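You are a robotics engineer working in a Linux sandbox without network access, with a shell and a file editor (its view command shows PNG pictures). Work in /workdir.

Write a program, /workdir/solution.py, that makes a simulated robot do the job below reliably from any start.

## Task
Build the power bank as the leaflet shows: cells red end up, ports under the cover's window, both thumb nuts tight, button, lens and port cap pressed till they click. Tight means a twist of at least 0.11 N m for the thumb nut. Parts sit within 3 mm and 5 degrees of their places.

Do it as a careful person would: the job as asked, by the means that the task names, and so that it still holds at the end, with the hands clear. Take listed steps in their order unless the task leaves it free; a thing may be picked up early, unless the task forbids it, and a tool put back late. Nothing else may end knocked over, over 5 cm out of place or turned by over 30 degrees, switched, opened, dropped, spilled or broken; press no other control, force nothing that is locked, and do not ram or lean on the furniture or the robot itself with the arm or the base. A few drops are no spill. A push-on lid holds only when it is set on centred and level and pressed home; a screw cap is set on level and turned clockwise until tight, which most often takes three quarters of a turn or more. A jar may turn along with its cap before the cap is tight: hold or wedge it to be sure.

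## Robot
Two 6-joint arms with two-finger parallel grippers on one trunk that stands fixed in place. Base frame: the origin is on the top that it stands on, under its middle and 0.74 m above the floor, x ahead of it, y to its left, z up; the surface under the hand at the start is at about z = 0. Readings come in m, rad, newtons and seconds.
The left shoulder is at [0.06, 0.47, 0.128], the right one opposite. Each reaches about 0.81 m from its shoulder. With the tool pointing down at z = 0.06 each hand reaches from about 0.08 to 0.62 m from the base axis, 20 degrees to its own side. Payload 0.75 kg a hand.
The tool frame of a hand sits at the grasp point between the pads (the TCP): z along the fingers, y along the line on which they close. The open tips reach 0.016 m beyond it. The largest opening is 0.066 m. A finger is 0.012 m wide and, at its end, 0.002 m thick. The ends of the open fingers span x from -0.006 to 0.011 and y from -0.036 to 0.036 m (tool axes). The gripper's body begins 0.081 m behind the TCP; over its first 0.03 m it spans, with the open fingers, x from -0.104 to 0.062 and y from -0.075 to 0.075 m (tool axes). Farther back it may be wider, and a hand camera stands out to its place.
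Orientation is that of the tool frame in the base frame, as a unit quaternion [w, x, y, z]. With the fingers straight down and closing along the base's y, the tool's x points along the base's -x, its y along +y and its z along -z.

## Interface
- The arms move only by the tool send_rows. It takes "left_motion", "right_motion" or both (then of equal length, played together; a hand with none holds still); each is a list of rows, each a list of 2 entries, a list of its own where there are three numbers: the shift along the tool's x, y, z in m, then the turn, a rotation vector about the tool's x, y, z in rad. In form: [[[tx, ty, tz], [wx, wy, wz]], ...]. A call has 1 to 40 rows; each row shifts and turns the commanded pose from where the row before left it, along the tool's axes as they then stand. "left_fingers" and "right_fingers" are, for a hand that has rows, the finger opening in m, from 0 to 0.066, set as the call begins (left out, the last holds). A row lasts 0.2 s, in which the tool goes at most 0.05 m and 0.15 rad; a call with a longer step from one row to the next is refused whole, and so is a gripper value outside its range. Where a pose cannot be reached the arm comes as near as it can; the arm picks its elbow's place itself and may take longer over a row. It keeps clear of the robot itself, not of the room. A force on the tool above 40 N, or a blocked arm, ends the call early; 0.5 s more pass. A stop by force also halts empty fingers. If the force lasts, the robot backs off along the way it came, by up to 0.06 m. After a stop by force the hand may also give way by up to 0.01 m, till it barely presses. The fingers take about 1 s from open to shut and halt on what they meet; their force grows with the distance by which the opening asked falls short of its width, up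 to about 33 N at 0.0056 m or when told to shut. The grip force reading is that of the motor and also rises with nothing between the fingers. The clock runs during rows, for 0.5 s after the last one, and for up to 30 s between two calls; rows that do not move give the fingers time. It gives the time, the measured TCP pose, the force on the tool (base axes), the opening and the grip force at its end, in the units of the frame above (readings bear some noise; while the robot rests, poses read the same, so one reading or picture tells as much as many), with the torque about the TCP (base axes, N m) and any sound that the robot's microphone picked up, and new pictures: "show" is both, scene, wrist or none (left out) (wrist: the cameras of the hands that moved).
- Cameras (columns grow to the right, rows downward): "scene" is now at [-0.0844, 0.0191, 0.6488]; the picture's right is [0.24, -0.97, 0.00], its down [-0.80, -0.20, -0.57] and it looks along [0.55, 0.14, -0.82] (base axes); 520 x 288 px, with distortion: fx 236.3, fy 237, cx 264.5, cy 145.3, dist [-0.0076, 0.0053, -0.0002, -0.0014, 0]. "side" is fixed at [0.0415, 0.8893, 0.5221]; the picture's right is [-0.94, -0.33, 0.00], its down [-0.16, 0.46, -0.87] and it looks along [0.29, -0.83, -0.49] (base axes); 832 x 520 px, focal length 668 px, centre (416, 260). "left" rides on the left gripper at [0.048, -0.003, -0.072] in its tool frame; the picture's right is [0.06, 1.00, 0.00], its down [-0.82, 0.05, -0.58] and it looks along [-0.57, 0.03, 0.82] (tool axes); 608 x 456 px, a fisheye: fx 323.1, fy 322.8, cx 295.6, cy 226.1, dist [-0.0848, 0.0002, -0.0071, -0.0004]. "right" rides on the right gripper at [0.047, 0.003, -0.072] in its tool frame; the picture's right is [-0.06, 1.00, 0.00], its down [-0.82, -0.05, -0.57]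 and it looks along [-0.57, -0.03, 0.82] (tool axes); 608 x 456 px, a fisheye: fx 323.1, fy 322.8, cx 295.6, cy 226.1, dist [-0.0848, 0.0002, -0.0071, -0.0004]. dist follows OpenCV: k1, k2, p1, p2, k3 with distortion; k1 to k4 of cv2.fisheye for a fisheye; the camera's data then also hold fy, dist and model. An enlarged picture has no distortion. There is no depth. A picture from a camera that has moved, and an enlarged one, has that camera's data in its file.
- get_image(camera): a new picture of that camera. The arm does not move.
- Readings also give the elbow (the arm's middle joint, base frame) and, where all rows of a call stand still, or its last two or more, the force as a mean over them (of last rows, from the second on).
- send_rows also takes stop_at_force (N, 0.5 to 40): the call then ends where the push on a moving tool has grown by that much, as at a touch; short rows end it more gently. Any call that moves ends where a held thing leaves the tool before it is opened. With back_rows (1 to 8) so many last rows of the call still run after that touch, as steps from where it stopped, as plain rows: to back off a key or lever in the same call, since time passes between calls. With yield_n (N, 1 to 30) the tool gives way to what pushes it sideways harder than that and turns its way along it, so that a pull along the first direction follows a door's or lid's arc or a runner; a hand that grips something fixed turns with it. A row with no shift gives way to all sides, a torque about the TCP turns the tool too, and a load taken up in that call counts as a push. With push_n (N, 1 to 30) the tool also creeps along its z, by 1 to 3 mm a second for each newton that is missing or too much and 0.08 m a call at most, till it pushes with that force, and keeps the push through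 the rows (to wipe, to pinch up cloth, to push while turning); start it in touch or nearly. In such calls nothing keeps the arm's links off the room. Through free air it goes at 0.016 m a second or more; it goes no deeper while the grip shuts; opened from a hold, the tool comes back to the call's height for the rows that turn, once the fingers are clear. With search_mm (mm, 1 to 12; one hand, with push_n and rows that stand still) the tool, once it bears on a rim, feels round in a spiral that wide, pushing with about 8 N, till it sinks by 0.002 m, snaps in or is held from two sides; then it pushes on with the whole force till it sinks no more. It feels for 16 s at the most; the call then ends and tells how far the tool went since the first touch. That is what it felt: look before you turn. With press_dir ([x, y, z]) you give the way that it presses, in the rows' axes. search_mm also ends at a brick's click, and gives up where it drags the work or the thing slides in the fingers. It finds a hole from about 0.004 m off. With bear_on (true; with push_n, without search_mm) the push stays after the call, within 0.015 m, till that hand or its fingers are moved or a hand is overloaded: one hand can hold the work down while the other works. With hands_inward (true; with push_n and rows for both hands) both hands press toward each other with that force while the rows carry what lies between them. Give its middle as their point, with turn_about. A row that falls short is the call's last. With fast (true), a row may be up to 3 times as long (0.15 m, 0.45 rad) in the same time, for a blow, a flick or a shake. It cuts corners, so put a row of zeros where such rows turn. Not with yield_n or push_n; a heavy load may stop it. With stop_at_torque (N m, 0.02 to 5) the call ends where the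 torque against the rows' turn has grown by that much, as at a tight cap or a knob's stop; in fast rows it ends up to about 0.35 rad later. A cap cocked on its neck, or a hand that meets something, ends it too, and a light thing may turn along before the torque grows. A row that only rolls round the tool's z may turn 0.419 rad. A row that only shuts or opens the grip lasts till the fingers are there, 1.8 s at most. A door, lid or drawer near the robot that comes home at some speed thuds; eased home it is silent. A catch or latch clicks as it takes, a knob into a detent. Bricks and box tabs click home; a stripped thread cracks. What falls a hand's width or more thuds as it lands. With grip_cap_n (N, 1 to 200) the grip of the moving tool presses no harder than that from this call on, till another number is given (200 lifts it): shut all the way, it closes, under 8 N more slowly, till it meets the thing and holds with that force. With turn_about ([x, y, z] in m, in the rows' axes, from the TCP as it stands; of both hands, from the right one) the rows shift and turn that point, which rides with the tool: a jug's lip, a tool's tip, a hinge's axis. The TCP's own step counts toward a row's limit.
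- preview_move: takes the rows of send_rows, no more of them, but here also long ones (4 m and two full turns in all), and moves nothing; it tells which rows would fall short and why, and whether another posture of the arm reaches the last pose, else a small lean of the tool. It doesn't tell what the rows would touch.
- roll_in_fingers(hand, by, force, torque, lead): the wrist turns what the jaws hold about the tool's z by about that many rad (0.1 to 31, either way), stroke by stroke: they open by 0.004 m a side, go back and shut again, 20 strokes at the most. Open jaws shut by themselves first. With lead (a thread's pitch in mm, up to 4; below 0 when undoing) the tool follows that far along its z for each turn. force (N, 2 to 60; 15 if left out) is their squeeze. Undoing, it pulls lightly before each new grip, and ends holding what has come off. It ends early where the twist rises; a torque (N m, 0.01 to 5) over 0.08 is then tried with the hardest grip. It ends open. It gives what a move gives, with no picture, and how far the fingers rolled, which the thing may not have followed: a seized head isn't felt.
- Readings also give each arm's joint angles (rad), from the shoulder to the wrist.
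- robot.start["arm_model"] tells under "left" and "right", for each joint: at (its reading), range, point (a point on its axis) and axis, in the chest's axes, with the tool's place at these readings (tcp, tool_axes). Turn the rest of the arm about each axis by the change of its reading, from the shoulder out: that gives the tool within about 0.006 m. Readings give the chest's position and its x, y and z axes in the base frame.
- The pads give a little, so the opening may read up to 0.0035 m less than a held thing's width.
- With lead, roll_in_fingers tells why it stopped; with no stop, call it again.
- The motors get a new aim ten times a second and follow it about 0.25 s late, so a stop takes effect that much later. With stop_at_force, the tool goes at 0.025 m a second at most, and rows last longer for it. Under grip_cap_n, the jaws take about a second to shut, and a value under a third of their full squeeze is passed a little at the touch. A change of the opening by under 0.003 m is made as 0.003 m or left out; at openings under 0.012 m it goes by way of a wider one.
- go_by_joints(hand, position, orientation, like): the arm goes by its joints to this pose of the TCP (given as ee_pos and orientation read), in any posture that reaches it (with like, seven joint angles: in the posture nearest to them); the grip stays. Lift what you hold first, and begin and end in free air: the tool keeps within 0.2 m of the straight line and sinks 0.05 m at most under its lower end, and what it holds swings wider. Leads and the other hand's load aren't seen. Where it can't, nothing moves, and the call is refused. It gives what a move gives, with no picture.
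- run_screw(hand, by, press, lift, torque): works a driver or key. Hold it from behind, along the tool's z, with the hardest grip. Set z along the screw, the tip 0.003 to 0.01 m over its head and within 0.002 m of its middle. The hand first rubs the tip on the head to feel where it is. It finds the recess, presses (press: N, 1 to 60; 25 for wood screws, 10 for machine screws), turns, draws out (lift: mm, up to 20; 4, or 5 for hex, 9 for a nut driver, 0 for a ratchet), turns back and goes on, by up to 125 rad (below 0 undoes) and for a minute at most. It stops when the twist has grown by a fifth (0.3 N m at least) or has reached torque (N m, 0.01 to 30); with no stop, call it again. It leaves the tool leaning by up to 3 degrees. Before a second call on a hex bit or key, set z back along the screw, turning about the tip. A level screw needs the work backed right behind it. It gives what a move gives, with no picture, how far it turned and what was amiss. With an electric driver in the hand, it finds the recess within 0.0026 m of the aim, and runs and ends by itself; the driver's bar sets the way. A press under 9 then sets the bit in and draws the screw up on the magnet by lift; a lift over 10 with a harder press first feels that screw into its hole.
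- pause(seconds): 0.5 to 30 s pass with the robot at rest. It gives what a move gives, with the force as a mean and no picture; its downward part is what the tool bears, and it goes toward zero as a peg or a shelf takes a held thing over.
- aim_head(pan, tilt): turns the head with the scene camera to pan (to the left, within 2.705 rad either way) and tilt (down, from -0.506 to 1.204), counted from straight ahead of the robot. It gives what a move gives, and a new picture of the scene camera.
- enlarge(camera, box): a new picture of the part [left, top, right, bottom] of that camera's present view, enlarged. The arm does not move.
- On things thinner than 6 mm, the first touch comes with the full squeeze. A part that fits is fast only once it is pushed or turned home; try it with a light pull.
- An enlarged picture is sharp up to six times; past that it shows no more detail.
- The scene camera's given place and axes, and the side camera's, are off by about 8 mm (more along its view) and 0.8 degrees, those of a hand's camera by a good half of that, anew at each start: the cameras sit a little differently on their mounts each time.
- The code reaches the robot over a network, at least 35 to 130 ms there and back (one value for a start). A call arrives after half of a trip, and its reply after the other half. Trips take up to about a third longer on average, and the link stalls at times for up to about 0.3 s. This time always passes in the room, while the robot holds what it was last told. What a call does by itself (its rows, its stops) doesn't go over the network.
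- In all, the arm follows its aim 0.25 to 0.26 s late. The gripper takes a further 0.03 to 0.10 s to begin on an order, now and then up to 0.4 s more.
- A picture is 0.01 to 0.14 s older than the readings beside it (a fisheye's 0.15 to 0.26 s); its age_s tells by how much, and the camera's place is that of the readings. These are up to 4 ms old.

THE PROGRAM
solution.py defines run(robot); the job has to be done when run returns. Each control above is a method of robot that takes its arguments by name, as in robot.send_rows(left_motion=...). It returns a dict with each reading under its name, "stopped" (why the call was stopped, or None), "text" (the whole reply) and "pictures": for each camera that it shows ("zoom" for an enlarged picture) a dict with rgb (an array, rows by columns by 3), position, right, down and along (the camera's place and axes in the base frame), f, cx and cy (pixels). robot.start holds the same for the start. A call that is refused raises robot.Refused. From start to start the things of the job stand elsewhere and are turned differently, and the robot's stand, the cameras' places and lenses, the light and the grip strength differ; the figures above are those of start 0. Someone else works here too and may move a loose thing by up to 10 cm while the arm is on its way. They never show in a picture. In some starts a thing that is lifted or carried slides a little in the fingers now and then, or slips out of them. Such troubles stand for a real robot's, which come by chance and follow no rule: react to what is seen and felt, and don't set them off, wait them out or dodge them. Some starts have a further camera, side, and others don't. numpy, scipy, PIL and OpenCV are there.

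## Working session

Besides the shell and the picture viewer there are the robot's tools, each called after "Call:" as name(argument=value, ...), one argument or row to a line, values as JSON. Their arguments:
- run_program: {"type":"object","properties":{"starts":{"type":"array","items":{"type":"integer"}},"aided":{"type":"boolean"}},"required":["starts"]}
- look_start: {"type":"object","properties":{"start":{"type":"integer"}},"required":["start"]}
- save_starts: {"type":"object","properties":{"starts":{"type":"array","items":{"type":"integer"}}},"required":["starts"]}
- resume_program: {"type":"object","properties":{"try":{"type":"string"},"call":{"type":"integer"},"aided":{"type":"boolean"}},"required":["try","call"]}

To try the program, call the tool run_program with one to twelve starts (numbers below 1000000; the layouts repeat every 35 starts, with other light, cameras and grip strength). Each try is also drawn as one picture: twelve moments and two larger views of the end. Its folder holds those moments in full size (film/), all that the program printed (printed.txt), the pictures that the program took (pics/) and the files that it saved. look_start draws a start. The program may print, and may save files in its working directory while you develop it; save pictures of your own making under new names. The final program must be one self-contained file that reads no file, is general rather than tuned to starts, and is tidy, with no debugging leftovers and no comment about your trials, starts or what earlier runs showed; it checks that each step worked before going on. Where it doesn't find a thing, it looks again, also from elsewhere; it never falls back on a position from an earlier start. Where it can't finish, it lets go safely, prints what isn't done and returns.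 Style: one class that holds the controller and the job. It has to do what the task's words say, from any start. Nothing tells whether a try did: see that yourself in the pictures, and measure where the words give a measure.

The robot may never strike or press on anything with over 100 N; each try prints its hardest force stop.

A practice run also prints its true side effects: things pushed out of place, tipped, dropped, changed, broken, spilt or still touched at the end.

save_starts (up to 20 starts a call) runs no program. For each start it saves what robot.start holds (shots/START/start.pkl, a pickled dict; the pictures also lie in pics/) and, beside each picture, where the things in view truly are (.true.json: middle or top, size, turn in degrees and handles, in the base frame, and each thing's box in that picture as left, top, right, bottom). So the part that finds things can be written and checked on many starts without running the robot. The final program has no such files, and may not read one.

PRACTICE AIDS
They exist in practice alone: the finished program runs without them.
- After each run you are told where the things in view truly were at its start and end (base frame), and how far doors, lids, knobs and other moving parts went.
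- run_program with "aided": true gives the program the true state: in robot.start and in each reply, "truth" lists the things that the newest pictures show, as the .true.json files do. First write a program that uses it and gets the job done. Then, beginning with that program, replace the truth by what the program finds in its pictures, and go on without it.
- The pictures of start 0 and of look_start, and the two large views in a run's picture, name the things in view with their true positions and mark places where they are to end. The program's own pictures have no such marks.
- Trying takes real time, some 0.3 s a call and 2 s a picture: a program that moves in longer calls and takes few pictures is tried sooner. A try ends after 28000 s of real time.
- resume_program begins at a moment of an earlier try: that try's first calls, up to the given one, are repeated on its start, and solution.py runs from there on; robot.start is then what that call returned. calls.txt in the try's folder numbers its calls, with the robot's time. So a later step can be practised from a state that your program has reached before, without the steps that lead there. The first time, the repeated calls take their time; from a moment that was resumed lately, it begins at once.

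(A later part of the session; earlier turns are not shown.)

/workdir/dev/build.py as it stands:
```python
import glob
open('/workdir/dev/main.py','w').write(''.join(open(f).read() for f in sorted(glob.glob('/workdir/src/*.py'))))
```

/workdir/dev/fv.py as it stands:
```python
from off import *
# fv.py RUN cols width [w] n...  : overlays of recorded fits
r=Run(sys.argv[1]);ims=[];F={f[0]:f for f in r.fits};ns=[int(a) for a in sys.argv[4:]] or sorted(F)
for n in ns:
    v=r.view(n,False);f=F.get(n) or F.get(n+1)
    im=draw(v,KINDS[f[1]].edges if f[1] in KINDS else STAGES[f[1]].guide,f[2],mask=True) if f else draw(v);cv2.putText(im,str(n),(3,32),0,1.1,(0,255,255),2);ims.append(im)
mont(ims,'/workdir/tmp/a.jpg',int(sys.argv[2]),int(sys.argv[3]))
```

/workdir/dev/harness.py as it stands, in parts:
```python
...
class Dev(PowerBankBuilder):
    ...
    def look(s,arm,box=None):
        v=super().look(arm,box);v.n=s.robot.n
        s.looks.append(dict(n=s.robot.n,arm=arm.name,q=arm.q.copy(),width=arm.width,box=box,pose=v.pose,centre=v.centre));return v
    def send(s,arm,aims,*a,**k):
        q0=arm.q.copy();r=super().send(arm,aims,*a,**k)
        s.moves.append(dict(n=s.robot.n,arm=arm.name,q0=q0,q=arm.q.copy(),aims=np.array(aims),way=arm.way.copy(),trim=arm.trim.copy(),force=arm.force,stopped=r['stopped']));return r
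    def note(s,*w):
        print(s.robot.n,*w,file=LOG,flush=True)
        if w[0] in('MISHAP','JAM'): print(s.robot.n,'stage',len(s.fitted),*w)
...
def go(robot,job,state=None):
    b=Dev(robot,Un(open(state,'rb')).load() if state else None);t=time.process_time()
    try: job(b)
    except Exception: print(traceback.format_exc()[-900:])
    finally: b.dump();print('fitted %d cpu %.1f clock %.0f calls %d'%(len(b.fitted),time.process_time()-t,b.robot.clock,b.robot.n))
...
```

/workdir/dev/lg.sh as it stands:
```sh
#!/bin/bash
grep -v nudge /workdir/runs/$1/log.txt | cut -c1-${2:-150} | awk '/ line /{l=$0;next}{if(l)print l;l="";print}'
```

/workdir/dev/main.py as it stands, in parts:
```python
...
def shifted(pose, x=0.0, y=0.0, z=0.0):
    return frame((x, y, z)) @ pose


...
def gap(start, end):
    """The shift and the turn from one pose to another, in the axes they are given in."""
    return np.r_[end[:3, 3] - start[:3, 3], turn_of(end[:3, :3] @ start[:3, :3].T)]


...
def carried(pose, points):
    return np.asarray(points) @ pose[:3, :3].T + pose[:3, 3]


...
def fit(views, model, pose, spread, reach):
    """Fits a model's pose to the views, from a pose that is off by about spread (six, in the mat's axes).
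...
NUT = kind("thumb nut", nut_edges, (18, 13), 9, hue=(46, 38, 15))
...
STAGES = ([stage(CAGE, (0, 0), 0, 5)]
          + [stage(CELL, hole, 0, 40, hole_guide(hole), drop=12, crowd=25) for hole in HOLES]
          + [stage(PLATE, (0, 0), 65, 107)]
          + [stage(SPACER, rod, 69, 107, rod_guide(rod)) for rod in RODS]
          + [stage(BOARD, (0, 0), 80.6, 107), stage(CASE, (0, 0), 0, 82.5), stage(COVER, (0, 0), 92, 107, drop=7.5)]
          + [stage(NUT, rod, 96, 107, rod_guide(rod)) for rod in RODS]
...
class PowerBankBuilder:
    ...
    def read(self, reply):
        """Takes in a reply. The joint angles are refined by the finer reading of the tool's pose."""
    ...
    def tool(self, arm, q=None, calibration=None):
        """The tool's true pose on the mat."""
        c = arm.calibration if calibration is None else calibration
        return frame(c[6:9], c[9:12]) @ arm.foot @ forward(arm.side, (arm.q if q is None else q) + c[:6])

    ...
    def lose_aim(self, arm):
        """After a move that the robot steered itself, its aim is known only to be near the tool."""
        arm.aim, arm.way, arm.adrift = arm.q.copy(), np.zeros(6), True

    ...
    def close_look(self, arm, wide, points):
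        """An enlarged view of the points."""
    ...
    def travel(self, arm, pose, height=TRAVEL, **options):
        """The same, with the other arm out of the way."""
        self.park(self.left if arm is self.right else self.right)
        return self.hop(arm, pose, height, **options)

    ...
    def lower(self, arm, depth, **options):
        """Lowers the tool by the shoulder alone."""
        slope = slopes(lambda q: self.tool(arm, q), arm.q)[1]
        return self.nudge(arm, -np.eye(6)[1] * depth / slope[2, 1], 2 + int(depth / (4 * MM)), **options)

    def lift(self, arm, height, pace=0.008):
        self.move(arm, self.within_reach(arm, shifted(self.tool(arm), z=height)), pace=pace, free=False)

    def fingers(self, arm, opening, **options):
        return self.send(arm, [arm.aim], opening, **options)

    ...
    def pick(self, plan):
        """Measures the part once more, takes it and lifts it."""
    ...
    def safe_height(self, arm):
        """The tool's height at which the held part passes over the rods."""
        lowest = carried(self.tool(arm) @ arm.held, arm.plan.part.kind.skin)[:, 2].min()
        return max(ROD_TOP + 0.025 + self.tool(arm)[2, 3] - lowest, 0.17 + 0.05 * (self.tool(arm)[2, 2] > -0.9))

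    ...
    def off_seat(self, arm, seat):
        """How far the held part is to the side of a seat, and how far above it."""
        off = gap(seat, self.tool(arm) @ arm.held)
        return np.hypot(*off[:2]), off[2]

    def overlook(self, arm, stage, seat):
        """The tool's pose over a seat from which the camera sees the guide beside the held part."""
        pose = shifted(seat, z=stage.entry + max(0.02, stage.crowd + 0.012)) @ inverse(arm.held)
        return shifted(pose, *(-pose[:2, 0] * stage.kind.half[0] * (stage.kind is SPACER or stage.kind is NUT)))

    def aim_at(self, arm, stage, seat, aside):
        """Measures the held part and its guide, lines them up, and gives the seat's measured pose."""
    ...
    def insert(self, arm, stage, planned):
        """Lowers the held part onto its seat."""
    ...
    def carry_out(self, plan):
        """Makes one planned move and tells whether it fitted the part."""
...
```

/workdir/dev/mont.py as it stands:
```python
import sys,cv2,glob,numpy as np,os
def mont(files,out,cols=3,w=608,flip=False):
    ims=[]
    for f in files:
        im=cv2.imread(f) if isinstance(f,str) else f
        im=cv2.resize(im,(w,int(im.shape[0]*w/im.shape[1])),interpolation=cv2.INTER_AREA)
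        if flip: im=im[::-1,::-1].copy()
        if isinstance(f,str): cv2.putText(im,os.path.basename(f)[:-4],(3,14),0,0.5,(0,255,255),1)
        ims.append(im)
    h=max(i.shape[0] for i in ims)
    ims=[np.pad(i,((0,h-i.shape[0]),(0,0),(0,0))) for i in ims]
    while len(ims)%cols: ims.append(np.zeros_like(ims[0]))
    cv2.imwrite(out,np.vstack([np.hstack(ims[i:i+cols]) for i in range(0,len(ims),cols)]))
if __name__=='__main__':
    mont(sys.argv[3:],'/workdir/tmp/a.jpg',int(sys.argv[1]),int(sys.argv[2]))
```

```bash
cd /workdir; cat > solution.py <<'EOF'
import sys; sys.path.insert(0,'/workdir/dev')
from harness import *
def job(b):
    st=STAGES[15];L=b.left
    plan=b.plan(st)
    while plan.stage is None: b.carry_out(plan);plan=b.plan(st)
    b.pick(plan);seat=plan.end
    b.travel(L,b.overlook(L,st,seat),b.safe_height(L))
    seat=b.aim_at(L,st,seat,(0,0));mouth=shifted(seat,z=st.entry)
    def roll(to,tag='roll'):
        aim=L.aim.copy();aim[5]=to;r=b.send(L,list(np.linspace(L.aim,aim,5)[1:]));b.note(tag+' %.2f'%to,'tcp',1000*(b.tool(L)[:3,3]-seat[:3,3]),L.force,r['left_ft_torque'],'lag %.1f'%(1000*(L.aim[5]-L.q[5])),L.width,r['left_grasp_force']);return r
    for i in range(4):
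        b.lower(L,.003);b.note('low',1000*gap(seat,b.tool(L)@L.held)[:3],L.force)
        if b.off_seat(L,seat)[1]<.0075: break
    q5=L.aim[5]
    for i in range(6):
        if b.off_seat(L,seat)[1]<.0075: break
        roll(q5+.6*(-1)**i,'wiggle');b.note('low',1000*gap(seat,b.tool(L)@L.held)[:3],L.force)
    L.held=None
    def see():
        w=b.look(L);v=b.close_look(L,w,carried(shifted(seat,z=.003),NUT.skin*1.5));f=max((fit([v],NUT.edges,shifted(seat,z=z),(.0005,.0005,.004,.01,.01,.01),.002) for z in(0,.003,.006)),key=lambda f:f.share);b.note('nut',1000*gap(seat,f.pose)[:3],round(f.share,2));b.fits.append((b.robot.n,NUT.name,f.pose,v.pose))
    b.fingers(L,0,grip_cap_n=8)
    for k in range(14):
        for to in((-2.7,) if k<7 else (1.8,.9,0,-.9,-1.8,-2.7)):
            if to<L.aim[5]-.3: roll(to)
        b.fingers(L,.026)
        if k>6: see()
        roll(2.7);b.fingers(L,0,grip_cap_n=8)
    b.fingers(L,.026);b.lift(L,.04)
def run(robot): go(robot,job,'/workdir/runs/027_start0/ck_15.pkl')
EOF
python3 dev/build.py
```

```text
(no output)
```

Call:
resume_program(
  try="027_start0",
  call=600,
)

```text
start 0: the program ran to its end; ended at 1246 s after 158 calls; force stops 0; side effects: none; picture: runs/032_start0/film.png
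truly, at the start (base frame, m): cell cage middle [0.456, 0.183, 0.028], turned -122.0 degrees; cell middle [0.264, 0.478, 0.041], turned 172.0 degrees; cell middle [0.248, 0.39, 0.041], turned -90.0 degrees; cell middle [0.248, 0.34, 0.041], turned -90.0 degrees; cell middle [0.248, 0.29, 0.041], turned -90.0 degrees; cell middle [0.3, 0.44, 0.041], turned -90.0 degrees; cell middle [0.3, 0.39, 0.041], turned -90.0 degrees; cell middle [0.3, 0.34, 0.041], turned -90.0 degrees; cell middle [0.3, 0.29, 0.041], turned -90.0 degrees; contact plate middle [0.251, 0.01, 0.022], turned -90.0 degrees; spacer middle [0.325, -0.149, 0.006], turned -97.0 degrees; spacer middle [0.215, -0.084, 0.014], turned 175.0 degrees; charger board middle [0.331, 0.01, 0.026], turned -90.0 degrees; orange case middle [0.413, 0.405, 0.054], turned -90.0 degrees; top cover middle [0.418, 0.01, 0.026], turned -90.0 degrees; thumb nut middle [0.241, -0.15, 0.009], turned -64.0 degrees
truly, at the end (base frame, m): charger board middle [0.308, 0.171, 0.103], turned -90.0 degrees; orange case middle [0.308, 0.171, 0.062], turned -90.0 degrees; top cover middle [0.308, 0.171, 0.113], turned -90.0 degrees; thumb nut middle [0.241, -0.15, 0.009], turned -64.0 degrees; thumb nut middle [0.308, 0.223, 0.119], turned 158.0 degrees; button cap middle [0.431, -0.092, 0.014], turned -90.0 degrees; torch lens middle [0.431, 0.108, 0.014], turned -90.0 degrees; port cap middle [0.376, 0.161, 0.016], turned 149.0 degrees; foot plate middle [0.308, 0.171, 0.065], turned -90.0 degrees; power bank work board middle [0.343, 0.17, 0.012], turned -90.0 degrees; small flat plug middle [0.366, -0.432, 0.004], turned -90.0 degrees; white charging lead middle [0.267, -0.458, 0.002]; wide plug middle [0.367, -0.36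, 0.005], turned -90.0 degrees; wide plug middle [0.367, -0.484, 0.005], turned -90.0 degrees; black charging lead middle [0.267, -0.334, 0.002]; round pin plug middle [0.37, -0.308, 0.005], turned -90.0 degrees
fitted 15 cpu 13.2 clock 1246 calls 758
```

```bash
cd /workdir; dev/lg.sh 032_start0 170 | tail -130; tail -3 runs/032_start0/printed.txt | cut -c1-1500
```

```text
600   level [np.float64(-999.6), np.float64(-999.6)]
600   level [np.float64(0.8), np.float64(4.9)]
600 PLAN right thumb nut shift 4.9 alpha 0 [ 423.09 -135.18    8.  ] [290.  10.   8.] tilts 0 0
605 measure thumb nut [-0.17  0.31  0.09  1.78  0.21 -0.47] 0.98 0.78
608 line 1 [-0.07  0.13 -0.01] -0.9
609 at grip [-0.12  0.39  2.    5.15  2.52  0.24]
610 shut 0.0167 33.0 [0.08 0.36 1.9  4.53 4.34 2.35]
615 held thumb nut [-0.13  0.68  0.41 21.58 -4.74 -0.02] 0.8 from plan [  0.68   0.02   2.31  -4.76 -21.58  -0.03]
617 line 0 [ 0.11  1.02 -0.  ] -1.1
618 set [-0.02  0.81  0.74  5.51 -1.19  0.91] [ -8.8 -17.8   1.3]
620   level [np.float64(-999.6), np.float64(5.0)]
625 measure thumb nut [ 0.89 -0.12 -0.17  0.78 -0.91 -0.14] 0.98 0.8
627 line 0 [-0.25 -0.29  0.  ] 1.0
628 at grip [-0.77  0.54 -1.06 -2.53 -4.13  1.61]
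629 shut 0.0167 32.9 [-0.74  0.67 -0.72 -2.5  -3.52  1.49]
634 held thumb nut [ 0.16  0.22 -0.11  6.84  8.37 -0.02] 0.87 from plan [ 0.27  0.83 -0.81 10.76  1.05 -0.  ]
635 guide [ 0.38 -0.45  0.02  0.    0.   -1.95] 1.0 24
640 line 3 [0.24 0.58 0.03] -1.6
641 low [ 0.08  0.65 11.7 ] [-1.1  0.6  4.4]
642 low [0.19 0.63 9.43] [-1.5  1.7  3.8]
643 low [0.06 0.6  6.97] [-1.1  0.4  4.1]
645 roll -2.70 tcp [ 0.09  0.47 26.74] [ 1.4 -1.9  6.7] [0.06, 0.17, 0.05] lag -3.0 0.0171 7.9
647 roll 2.70 tcp [ 0.75 -0.28 26.4 ] [ 3.2 -1.9  4.5] [0.13, 0.26, -0.01] lag 18.7 0.0262 0.1
649 roll -2.70 tcp [ 0.63  0.26 25.76] [-3.3  2.4 -0.2] [-0.13, -0.09, 0.1] lag -3.6 0.0175 7.5
651 roll 2.70 tcp [-0.12  0.15 25.35] [-0.8  1.   1.3] [0.05, 0.17, 0.03] lag 16.7 0.0262 0.1
653 roll -2.70 tcp [ 0.21  0.41 24.86] [-1.9  0.7  1. ] [0.12, 0.14, 0.03] lag 0.3 0.0175 8.3
655 roll 2.70 tcp [ 0.04  0.18 24.43] [ 0.  -0.1  0.5] [-0.06, 0.09, 0.0] lag 14.9 0.0262 0.0
657 roll -2.70 tcp [-0.01  0.34 23.94] [-3.4  2.6  0.1] [-0.16, -0.15, 0.05] lag -2.1 0.0171 8.3
659 roll 2.70 tcp [ 0.33  0.12 24.36] [-0.9  2.4  0.5] [-0.03, 0.09, 0.01] lag 17.0 0.0262 0.0
661 roll -2.70 tcp [ 0.34  0.37 24.03] [-2.2  3.2 -0.2] [-0.09, -0.19, 0.04] lag -0.6 0.0171 7.5
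663 roll 2.70 tcp [ 0.4   0.17 24.05] [-2.   3.4 -1.8] [-0.24, -0.12, 0.01] lag 19.2 0.0258 0.2
665 roll -2.70 tcp [ 0.72  0.6  23.79] [ 2.1 -1.9  0.1] [0.08, 0.0, 0.02] lag -2.0 0.0171 7.3
667 roll 2.70 tcp [-0.03 -0.06 23.85] [ 0.7 -1.2  0.7] [-0.04, 0.0, -0.02] lag 16.6 0.0258 0.0
669 roll -2.70 tcp [ 0.28  0.64 23.62] [-0.4  0.7  0.3] [-0.03, 0.07, 0.07] lag -3.3 0.0171 7.5
671 roll 2.70 tcp [ 0.14  0.12 23.94] [ 1.8 -2.3  1.8] [0.16, 0.17, -0.01] lag 15.7 0.0262 0.1
673 roll 1.80 tcp [ 0.25  0.05 23.78] [-3.8  4.2 -0.7] [-0.24, -0.24, 0.06] lag 1.2 0.0175 8.3
674 roll 0.90 tcp [-0.08  0.69 23.73] [-1.5  2.7  0. ] [-0.28, -0.21, 0.05] lag 4.9 0.0175 8.7
675 roll 0.00 tcp [ 0.23  1.19 23.63] [-0.8  1.6  0.7] [-0.16, -0.1, 0.1] lag 7.2 0.0175 7.8
676 roll -0.90 tcp [ 0.67  1.4  23.63] [-2.1  5.4 -0.7] [-0.12, 0.01, 0.08] lag 5.4 0.0175 8.2
677 roll -1.80 tcp [ 1.38  1.51 23.56] [-0.4  1.4 -0.3] [-0.1, -0.08, 0.15] lag 0.9 0.0175 7.7
678 roll -2.70 tcp [ 0.52 -0.58 24.17] [ 1.3 -3.1 -0.1] [0.25, 0.12, 0.04] lag 1.9 0.0125 5.1
682 nut [0.77 0.81 3.32] 0.77
683 roll 2.70 tcp [ 0.07  0.07 24.06] [ 1.2 -1.3  0.8] [0.0, 0.03, 0.0] lag 23.9 0.0255 0.0
685 roll 1.80 tcp [-2.94 -3.36 24.05] [-2.2 -0.6  0.4] [-0.31, -0.14, 0.11] lag 8.9 0.0152 7.6
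  [686] stopped: stopped in row 8 (left hand): the held thing left the tool; the commanded pose is now the measured one
686 roll 0.90 tcp [-1.7  -1.84 24.16] [-2.8 -0.2 -0.2] [-0.27, -0.1, 0.06] lag 0.0 0.0008 1.1
687 roll 0.00 tcp [-2.08 -1.44 24.22] [ 0.8 -0.3  1.8] [0.0, 0.05, 0.05] lag -9.4 0.0004 0.0
688 roll -0.90 tcp [-2.17 -1.5  24.25] [-0.1  0.7  2.7] [-0.17, -0.21, 0.06] lag -5.3 0.0 0.0
689 roll -1.80 tcp [-0.14  2.23 24.69] [1.3 3.9 4.2] [-0.05, 0.09, 0.12] lag -13.2 0.0 0.0
690 roll -2.70 tcp [-2.69 -1.73 24.39] [-3.6  2.9 -0.5] [-0.08, -0.14, 0.02] lag -3.6 0.0004 0.8
694 nut [ 0.25 -0.31 -0.97] 0.07
695 roll 2.70 tcp [-2.42 -2.02 24.25] [-2.5  3.5 -0.7] [-0.02, 0.07, -0.01] lag 9.0 0.0266 0.0
697 roll 1.80 tcp [-3.23 -3.78 24.49] [ 2.  -4.2  3.7] [0.02, 0.1, 0.06] lag -1.3 0.0152 5.6
  [698] stopped: stopped in row 6 (left hand): the held thing left the tool; the commanded pose is now the measured one
698 roll 0.90 tcp [-3.81 -3.35 24.33] [ 0.2 -1.6  2.2] [-0.13, -0.01, 0.04] lag 0.0 0.0 11.7
699 roll 0.00 tcp [-5.27 -3.83 24.56] [-2.1  1.5  1. ] [-0.09, -0.2, 0.04] lag -5.1 0.0 11.9
700 roll -0.90 tcp [-5.75 -4.02 24.57] [-1.9 -0.8  3.7] [-0.1, -0.03, 0.08] lag -9.8 0.0 11.1
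701 roll -1.80 tcp [-2.13  0.93 25.14] [-0.5  1.9  6.2] [0.04, 0.01, 0.14] lag -12.7 0.0 10.8
702 roll -2.70 tcp [-4.47 -2.96 25.18] [-4.3  4.2 -1.3] [-0.27, -0.17, 0.09] lag -7.0 0.0 11.5
706 nut [-0.34  0.26  4.09] 0.09
707 roll 2.70 tcp [-2.99 -3.31 25.03] [-0.3  0.4 -1.6] [-0.03, -0.23, -0.05] lag 13.8 0.0262 0.6
  [709] stopped: stopped in row 8 (left hand): the held thing left the tool; the commanded pose is now the measured one
709 roll 1.80 tcp [-7.14 -7.59 25.32] [ 0.4 -2.3  0.2] [0.01, -0.11, -0.01] lag 0.0 0.0 9.3
710 roll 0.90 tcp [-7.41 -7.7  25.24] [-3.4  2.  -3.6] [-0.24, -0.29, 0.02] lag -4.2 0.0 9.3
711 roll 0.00 tcp [-7.73 -7.27 25.04] [-0.5 -1.1 -0.9] [-0.25, -0.29, 0.05] lag -5.2 0.0 9.0
712 roll -0.90 tcp [-8.02 -7.2  25.24] [-1.1 -0.8 -0.4] [-0.15, -0.23, 0.06] lag -8.7 0.0 9.8
713 roll -1.80 tcp [-8.25 -7.02 25.34] [ 0.3 -2.3  1. ] [0.09, 0.03, 0.02] lag -6.4 0.0 9.5
714 roll -2.70 tcp [-7.34 -7.12 25.42] [-0.9  0.7  0.1] [0.01, 0.11, 0.03] lag -9.1 0.0 9.2
718 nut [ 0.02 -0.    5.67] 0.04
719 roll 2.70 tcp [-4.92 -6.06 27.29] [ 1.6 -1.6  3.5] [0.24, 0.23, -0.04] lag 10.3 0.0258 0.0
721 roll 1.80 tcp [-6.57 -9.06 27.42] [ 2.3 -3.6  2.4] [0.2, 0.13, -0.01] lag 0.8 0.0 0.0
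722 roll 0.90 tcp [-6.41 -8.9  27.62] [ 0.5 -1.8  1.6] [-0.18, -0.04, 0.08] lag -1.1 0.0 0.1
723 roll 0.00 tcp [-6.47 -7.8  27.16] [ 0.2 -2.   3.8] [0.28, 0.2, -0.01] lag 3.1 0.0 0.0
724 roll -0.90 tcp [-7.99 -8.53 27.03] [-5.1  1.7 -1. ] [-0.27, -0.26, 0.08] lag -3.5 0.0 0.0
725 roll -1.80 tcp [-8.31 -8.13 27.12] [-2.2  0.2  1.2] [0.03, -0.08, 0.02] lag 2.7 0.0 0.0
726 roll -2.70 tcp [-6.94 -7.11 27.11] [ 1.2 -0.8  3. ] [0.23, 0.33, 0.03] lag -4.0 0.0 0.1
730 nut [-0.1  -0.01  1.68] 0.03
731 roll 2.70 tcp [-5.76 -8.11 30.34] [ 1.7 -2.7  4.4] [0.07, -0.05, -0.06] lag 20.8 0.0258 0.1
733 roll 1.80 tcp [-6.07 -7.37 29.05] [-2.2  2.6  1.7] [-0.21, -0.09, 0.07] lag 3.9 0.0 25.6
734 roll 0.90 tcp [-6.16 -7.28 28.61] [-0.9  1.5  1.6] [-0.15, 0.0, 0.06] lag 2.9 0.0 25.6
735 roll 0.00 tcp [-6.47 -7.16 28.24] [-4.1  2.8 -0.8] [-0.28, -0.19, 0.05] lag 8.4 0.0 25.7
736 roll -0.90 tcp [-7.92 -7.86 28.12] [-4.3  2.5  1.2] [-0.13, -0.12, 0.05] lag 6.0 0.0 25.1
737 roll -1.80 tcp [-8.25 -8.33 27.83] [-1.2 -0.7  3.1] [0.11, 0.16, 0.06] lag 4.9 0.0 25.4
738 roll -2.70 tcp [-7.   -7.47 27.55] [-1.6  0.   1.8] [0.18, 0.1, 0.0] lag 14.1 0.0 25.5
742 nut [ 0.06 -0.01  4.87] 0.04
743 roll 2.70 tcp [-5.13 -6.93 27.69] [ 2.8 -2.   2.4] [0.13, 0.11, -0.06] lag 22.8 0.0262 0.5
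  [744] stopped: stopped in row 1 (left hand): the held thing left the tool; the commanded pose is now the measured one
745 roll 1.80 tcp [-6.53 -8.63 27.56] [-1.6  1.3 -1.8] [-0.14, -0.19, 0.03] lag -5.7 0.0 0.0
746 roll 0.90 tcp [-7.18 -8.46 27.47] [-2.8  2.5 -2.6] [-0.1, -0.13, 0.0] lag -6.1 0.0 0.1
747 roll 0.00 tcp [-6.78 -8.33 27.5 ] [-0.6  1.8 -1. ] [-0.08, -0.12, 0.01] lag -5.5 0.0 0.1
748 roll -0.90 tcp [-7.6  -8.88 27.47] [-3.   1.6 -0.1] [-0.23, -0.04, 0.1] lag -10.1 0.0 0.0
749 roll -1.80 tcp [-8.47 -9.26 27.52] [-0.9 -0.3 -1. ] [-0.19, 0.01, 0.04] lag -8.0 0.0 0.8
750 roll -2.70 tcp [-6.88 -8.57 27.29] [-2.   1.  -2.5] [-0.12, -0.24, 0.0] lag -2.5 0.0 0.0
754 nut [0.04 0.04 0.  ] 0.1
755 roll 2.70 tcp [-5.26 -8.9  28.97] [ 3.  -3.   1.3] [0.08, 0.03, -0.03] lag 8.7 0.0262 0.9
fitted 15 cpu 13.2 clock 1246 calls 758
```

```bash
cd /workdir; ls runs/032_start0/pics | tail -20; ls runs/032_start0/film; cat dev/off.py; python3 dev/fv.py 032_start0 3 520 681 682 693 694 705 706
```

```text
764_left.json
764_left.png
765_zoom.json
765_zoom.png
776_left.json
776_left.png
777_zoom.json
777_zoom.png
789_left.json
789_left.png
790_zoom.json
790_zoom.png
801_left.json
801_left.png
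802_zoom.json
802_zoom.png
813_left.json
813_left.png
814_zoom.json
814_zoom.png
00_853s.png
01_900s.png
02_900s.png
03_950s.png
04_1000s.png
05_1058s.png
06_1058s.png
07_1115s.png
08_1175s.png
09_1241s.png
10_1241s.png
11_1246s.png
import sys,glob,json,pickle,os,time;sys.path.insert(0,'/workdir/dev')
from main import *
from harness import Un,KINDS
from mont import mont
np.set_printoptions(precision=2,suppress=True,linewidth=200)
class Run:
    def __init__(s,d):
        s.d=d=d if '/' in d else sorted(glob.glob('/workdir/runs/'+d))[-1];s.__dict__.update(Un(open(d+'/dev.pkl','rb')).load());s.b=PowerBankBuilder.__new__(PowerBankBuilder);s.arm={a.name:a for a in s.arms};s.look={l['n']:l for l in s.looks}
        fs=sorted(glob.glob(d+'/pics/*.png'),key=lambda f:int(os.path.basename(f).split('_')[0]));ns=[c[0] for c in s.calls if c[1] in('get_image','enlarge','aim_head')];s.files=dict(zip(ns[::-1],fs[::-1]))
        s.start=int(d.split('start')[-1].split('_')[0])
    def pic(s,n):
        f=s.files[n];p=json.load(open(f[:-4]+'.json'));p['rgb']=cv2.imread(f)[...,::-1].copy();return p
    def view(s,n,final=True):
        l=s.look[n];a=s.arm[l['arm']];m=s.b.mount(a);pose=s.b.tool(a,l['q'])@m if final else l['pose']
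        for q,c,_ in a.sightings:
            if final and np.allclose(q,l['q']): pose=c
        v=make_view(s.pic(n),pose,[carried(inverse(m),c) for c in finger_points(l['width'])]);v.centre=l['centre'];v.n=n;v.tool=pose@inverse(m);return v
    def truth(s):
        th=json.load(open(f'/workdir/shots/{s.start%35}/pics/000_scene.true.json'))['things']
        o=[x for x in th if x['name']=='contact plate'][0]['centre'][1]-.01
        for x in th: x['centre'][1]-=o
        return th
def draw(v,model=None,pose=None,scale=1,im=None,col=(255,0,255),mask=False):
    if im is None: im=cv2.resize(v.rgb[...,::-1],None,fx=scale,fy=scale,interpolation=cv2.INTER_CUBIC)
    if mask:
        for c in cv2.findContours(v.clear,cv2.RETR_LIST,cv2.CHAIN_APPROX_NONE)[0]: cv2.polylines(im,[(c*scale).astype(np.int32)],True,(0,255,255),1)
    if model is not None:
        e,p,n=edges_in(v,model,np.eye(4) if pose is None else pose)
        for q in p: cv2.circle(im,tuple(np.round(((q+.5)*scale-.5)*8).astype(int)),8,col,-1,cv2.LINE_AA,3)
    return im
def plan_view(v,z,lo,hi,g):
    p=grid(lo,hi,g,z);return (*mosaic([v],p),p)
def ortho(v,c,z,w,h,grain,gain=1):
    im,ok,_=plan_view(v,z,(c[0]-w/2,c[1]-h/2),(c[0]+w/2,c[1]+h/2),grain);return np.clip(im[::-1,::-1,::-1]*gain*(.5+.5*ok[::-1,::-1,None]),0,255).astype(np.uint8)

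def recal(r,ns=None):
    for a in r.arms:
        ls=[l for l in r.looks if l['arm']==a.name and l['box'] is None];vs=[r.view(l['n']) for l in ls];a.sightings=[]
        for l,v in zip(ls,vs):
            a.q=l['q'];r.b.look=lambda arm:v;r.b.sight_mat(a,np.eye(18)*1e-9)
        r.b.solve_calibration(a);r.b.solve_calibration(a)
        print(a.name,len(a.sightings),np.array([gap(r.b.tool(a,q)@r.b.mount(a),cam) for q,cam,w in a.sightings]).std(0)*1000);a.sightings=[]
```

View /workdir/tmp/a.jpg

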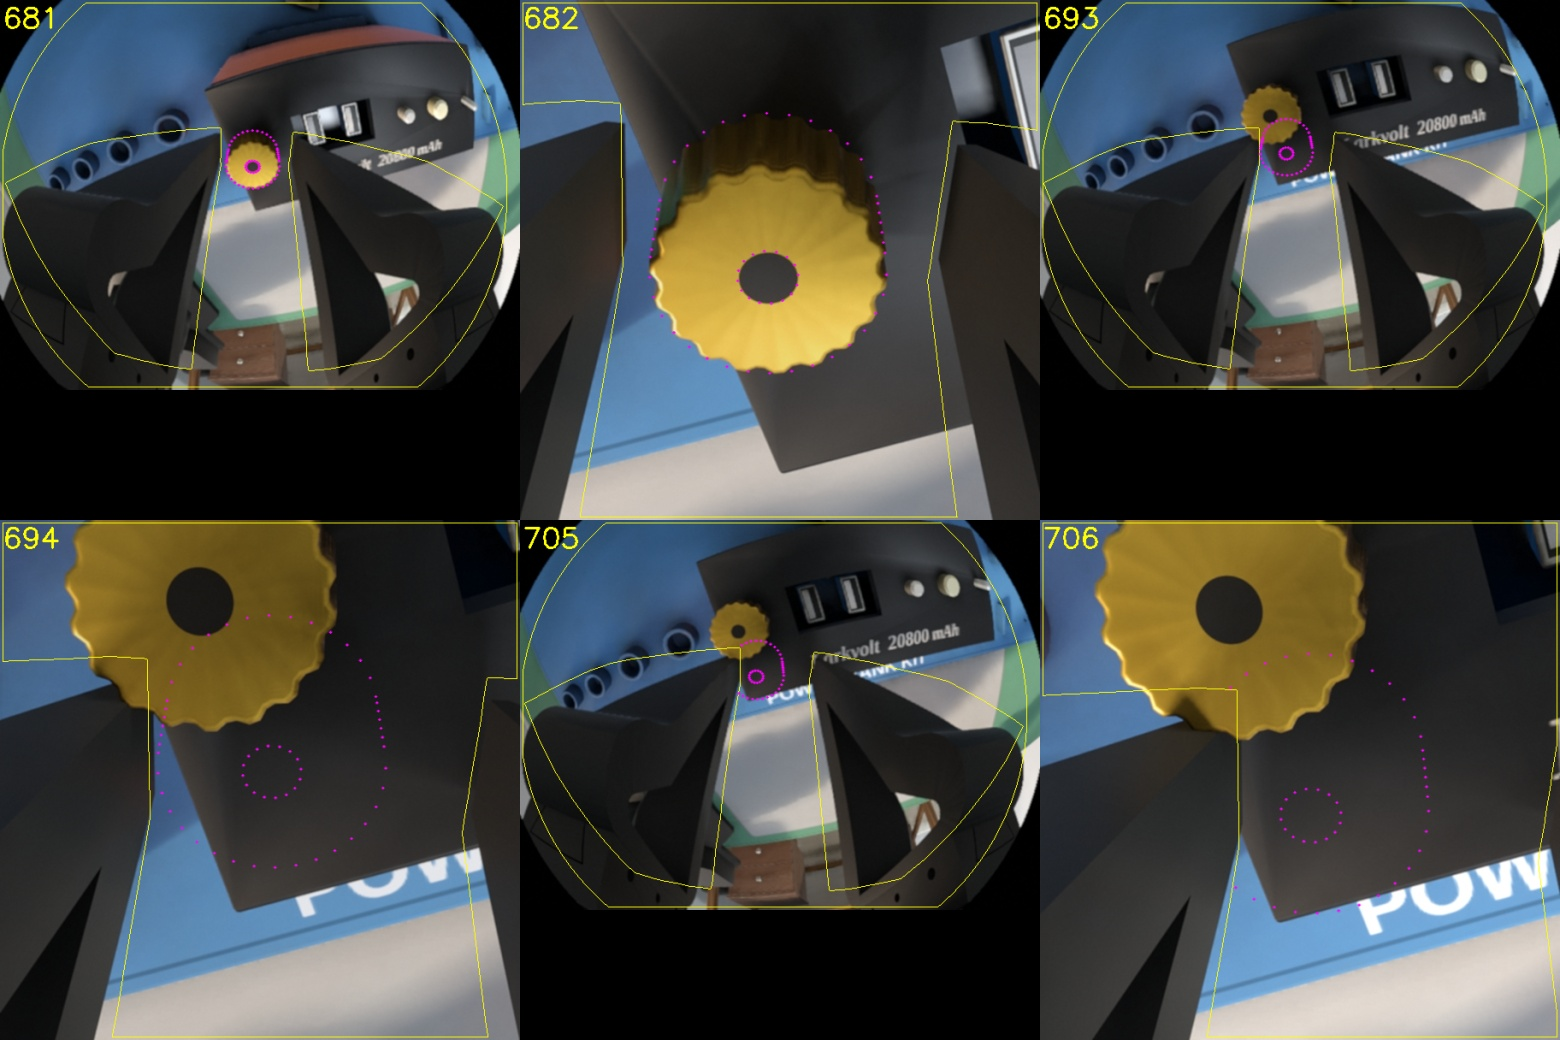

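View /workdir/runs/032_start0/film.png

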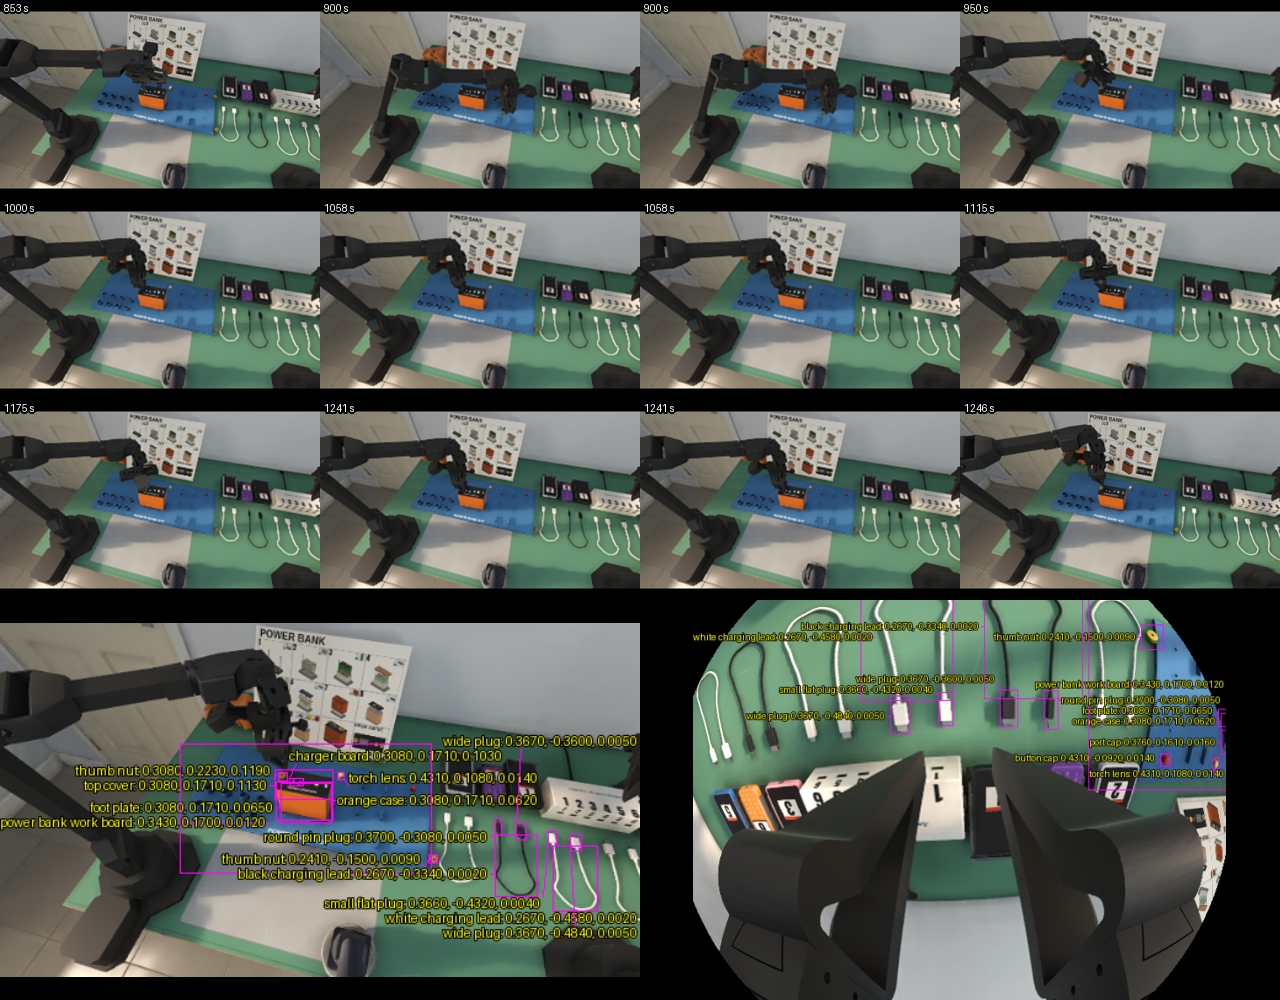

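```bash
cd /workdir
cat > solution.py <<'EOF'
import sys; sys.path.insert(0,'/workdir/dev')
from harness import *
def job(b):
    st=STAGES[15];L=b.left
    plan=b.plan(st)
    while plan.stage is None: b.carry_out(plan);plan=b.plan(st)
    b.pick(plan);seat=plan.end
    b.travel(L,b.overlook(L,st,seat),b.safe_height(L))
    seat=b.aim_at(L,st,seat,(0,0));mouth=shifted(seat,z=st.entry)
    def roll(to,pace,tag='roll',still=0,**k):
        d=to-L.aim[5];n=int(abs(d)/pace)+1
        r=b.read(b.robot.send_rows(left_motion=[[[0,0,0],[0,0,-d/n]]]*n+[[[0,0,0],[0,0,0]]]*still,**k));L.aim=L.aim.copy();L.aim[5]=to;L.rested=False
        if r['stopped']: b.lose_aim(L)
        b.note(tag+' %.3f q %.3f'%(to,L.q[5]),'tcp',1000*(b.tool(L)[:3,3]-seat[:3,3]),L.force,r['left_ft_torque'],'lag %.1f'%(1000*(L.aim[5]-L.q[5])),L.width,r['left_grasp_force'],r['clock']);return r
    for i in range(4):
        b.lower(L,.003);b.note('low',1000*gap(seat,b.tool(L)@L.held)[:3],L.force)
        if b.off_seat(L,seat)[1]<.0075: break
    q5=L.aim[5]
    for i in range(6):
        if b.off_seat(L,seat)[1]<.0075: break
        roll(q5+.6*(-1)**i,.14,'wiggle');b.note('low',1000*gap(seat,b.tool(L)@L.held)[:3],L.force)
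    L.held=None
    def see():
        w=b.look(L);v=b.close_look(L,w,carried(shifted(seat,z=.003),NUT.skin*1.5));f=max((fit([v],NUT.edges,shifted(seat,z=z),(.0005,.0005,.004,.01,.01,.01),.002) for z in(0,.003,.006)),key=lambda f:f.share);b.note('nut',1000*gap(seat,f.pose)[:3],round(f.share,2));b.fits.append((b.robot.n,NUT.name,f.pose,v.pose))
    def rest():
        r=b.read(b.robot.pause(seconds=1));b.note('   rest',L.force,r['left_ft_torque'],[l for l in r['text'].split('\n') if 'mean' in l])
    for k in range(11):
        if k<7: r=roll(-2.7,.14 if k%2 else .3,stop_at_torque=.1)
        else:
            for to in(1.,-.8,-2.7):
                r=roll(to,.05,stop_at_torque=.06)
                if r['stopped']: break
        rest()
        if r['stopped'] and k>5: break
        b.fingers(L,.026);roll(2.7,.4);b.fingers(L,0)
    see()
    for i in range(30):
        r=roll(L.aim[5]-.02,.05,'step',still=4)
        if i%5==4: rest()
        if i%10==9: see()
        if L.width<.015: break
    b.fingers(L,.026);b.lift(L,.04)
def run(robot): go(robot,job,'/workdir/runs/027_start0/ck_15.pkl')
EOF
python3 dev/build.py
```

```text
(no output)
```

Call:
resume_program(
  try="027_start0",
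  call=600,
)

```text
start 0: the program ran to its end; ended at 1120 s after 134 calls; force stops 0; side effects: none; picture: runs/033_start0/film.png
truly, at the start (base frame, m): cell cage middle [0.456, 0.183, 0.028], turned -122.0 degrees; cell middle [0.264, 0.478, 0.041], turned 172.0 degrees; cell middle [0.248, 0.39, 0.041], turned -90.0 degrees; cell middle [0.248, 0.34, 0.041], turned -90.0 degrees; cell middle [0.248, 0.29, 0.041], turned -90.0 degrees; cell middle [0.3, 0.44, 0.041], turned -90.0 degrees; cell middle [0.3, 0.39, 0.041], turned -90.0 degrees; cell middle [0.3, 0.34, 0.041], turned -90.0 degrees; cell middle [0.3, 0.29, 0.041], turned -90.0 degrees; contact plate middle [0.251, 0.01, 0.022], turned -90.0 degrees; spacer middle [0.325, -0.149, 0.006], turned -97.0 degrees; spacer middle [0.215, -0.084, 0.014], turned 175.0 degrees; charger board middle [0.331, 0.01, 0.026], turned -90.0 degrees; orange case middle [0.413, 0.405, 0.054], turned -90.0 degrees; top cover middle [0.418, 0.01, 0.026], turned -90.0 degrees; thumb nut middle [0.241, -0.15, 0.009], turned -64.0 degrees
truly, at the end (base frame, m): charger board middle [0.307, 0.17, 0.103], turned -91.0 degrees; orange case middle [0.307, 0.17, 0.062], turned -91.0 degrees; top cover middle [0.307, 0.17, 0.113], turned -91.0 degrees; thumb nut middle [0.241, -0.15, 0.009], turned -64.0 degrees; thumb nut middle [0.309, 0.222, 0.119], turned 176.0 degrees; button cap middle [0.431, -0.092, 0.014], turned -90.0 degrees; torch lens middle [0.431, 0.108, 0.014], turned -90.0 degrees; port cap middle [0.376, 0.161, 0.016], turned 149.0 degrees; foot plate middle [0.308, 0.17, 0.065], turned -91.0 degrees; power bank work board middle [0.343, 0.17, 0.012], turned -90.0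 degrees; small flat plug middle [0.366, -0.432, 0.004], turned -90.0 degrees; white charging lead middle [0.267, -0.458, 0.002]; wide plug middle [0.367, -0.36, 0.005], turned -90.0 degrees; wide plug middle [0.367, -0.484, 0.005], turned -90.0 degrees; black charging lead middle [0.267, -0.334, 0.002]; round pin plug middle [0.37, -0.308, 0.005], turned -90.0 degrees
fitted 15 cpu 13.9 clock 1120 calls 734
```

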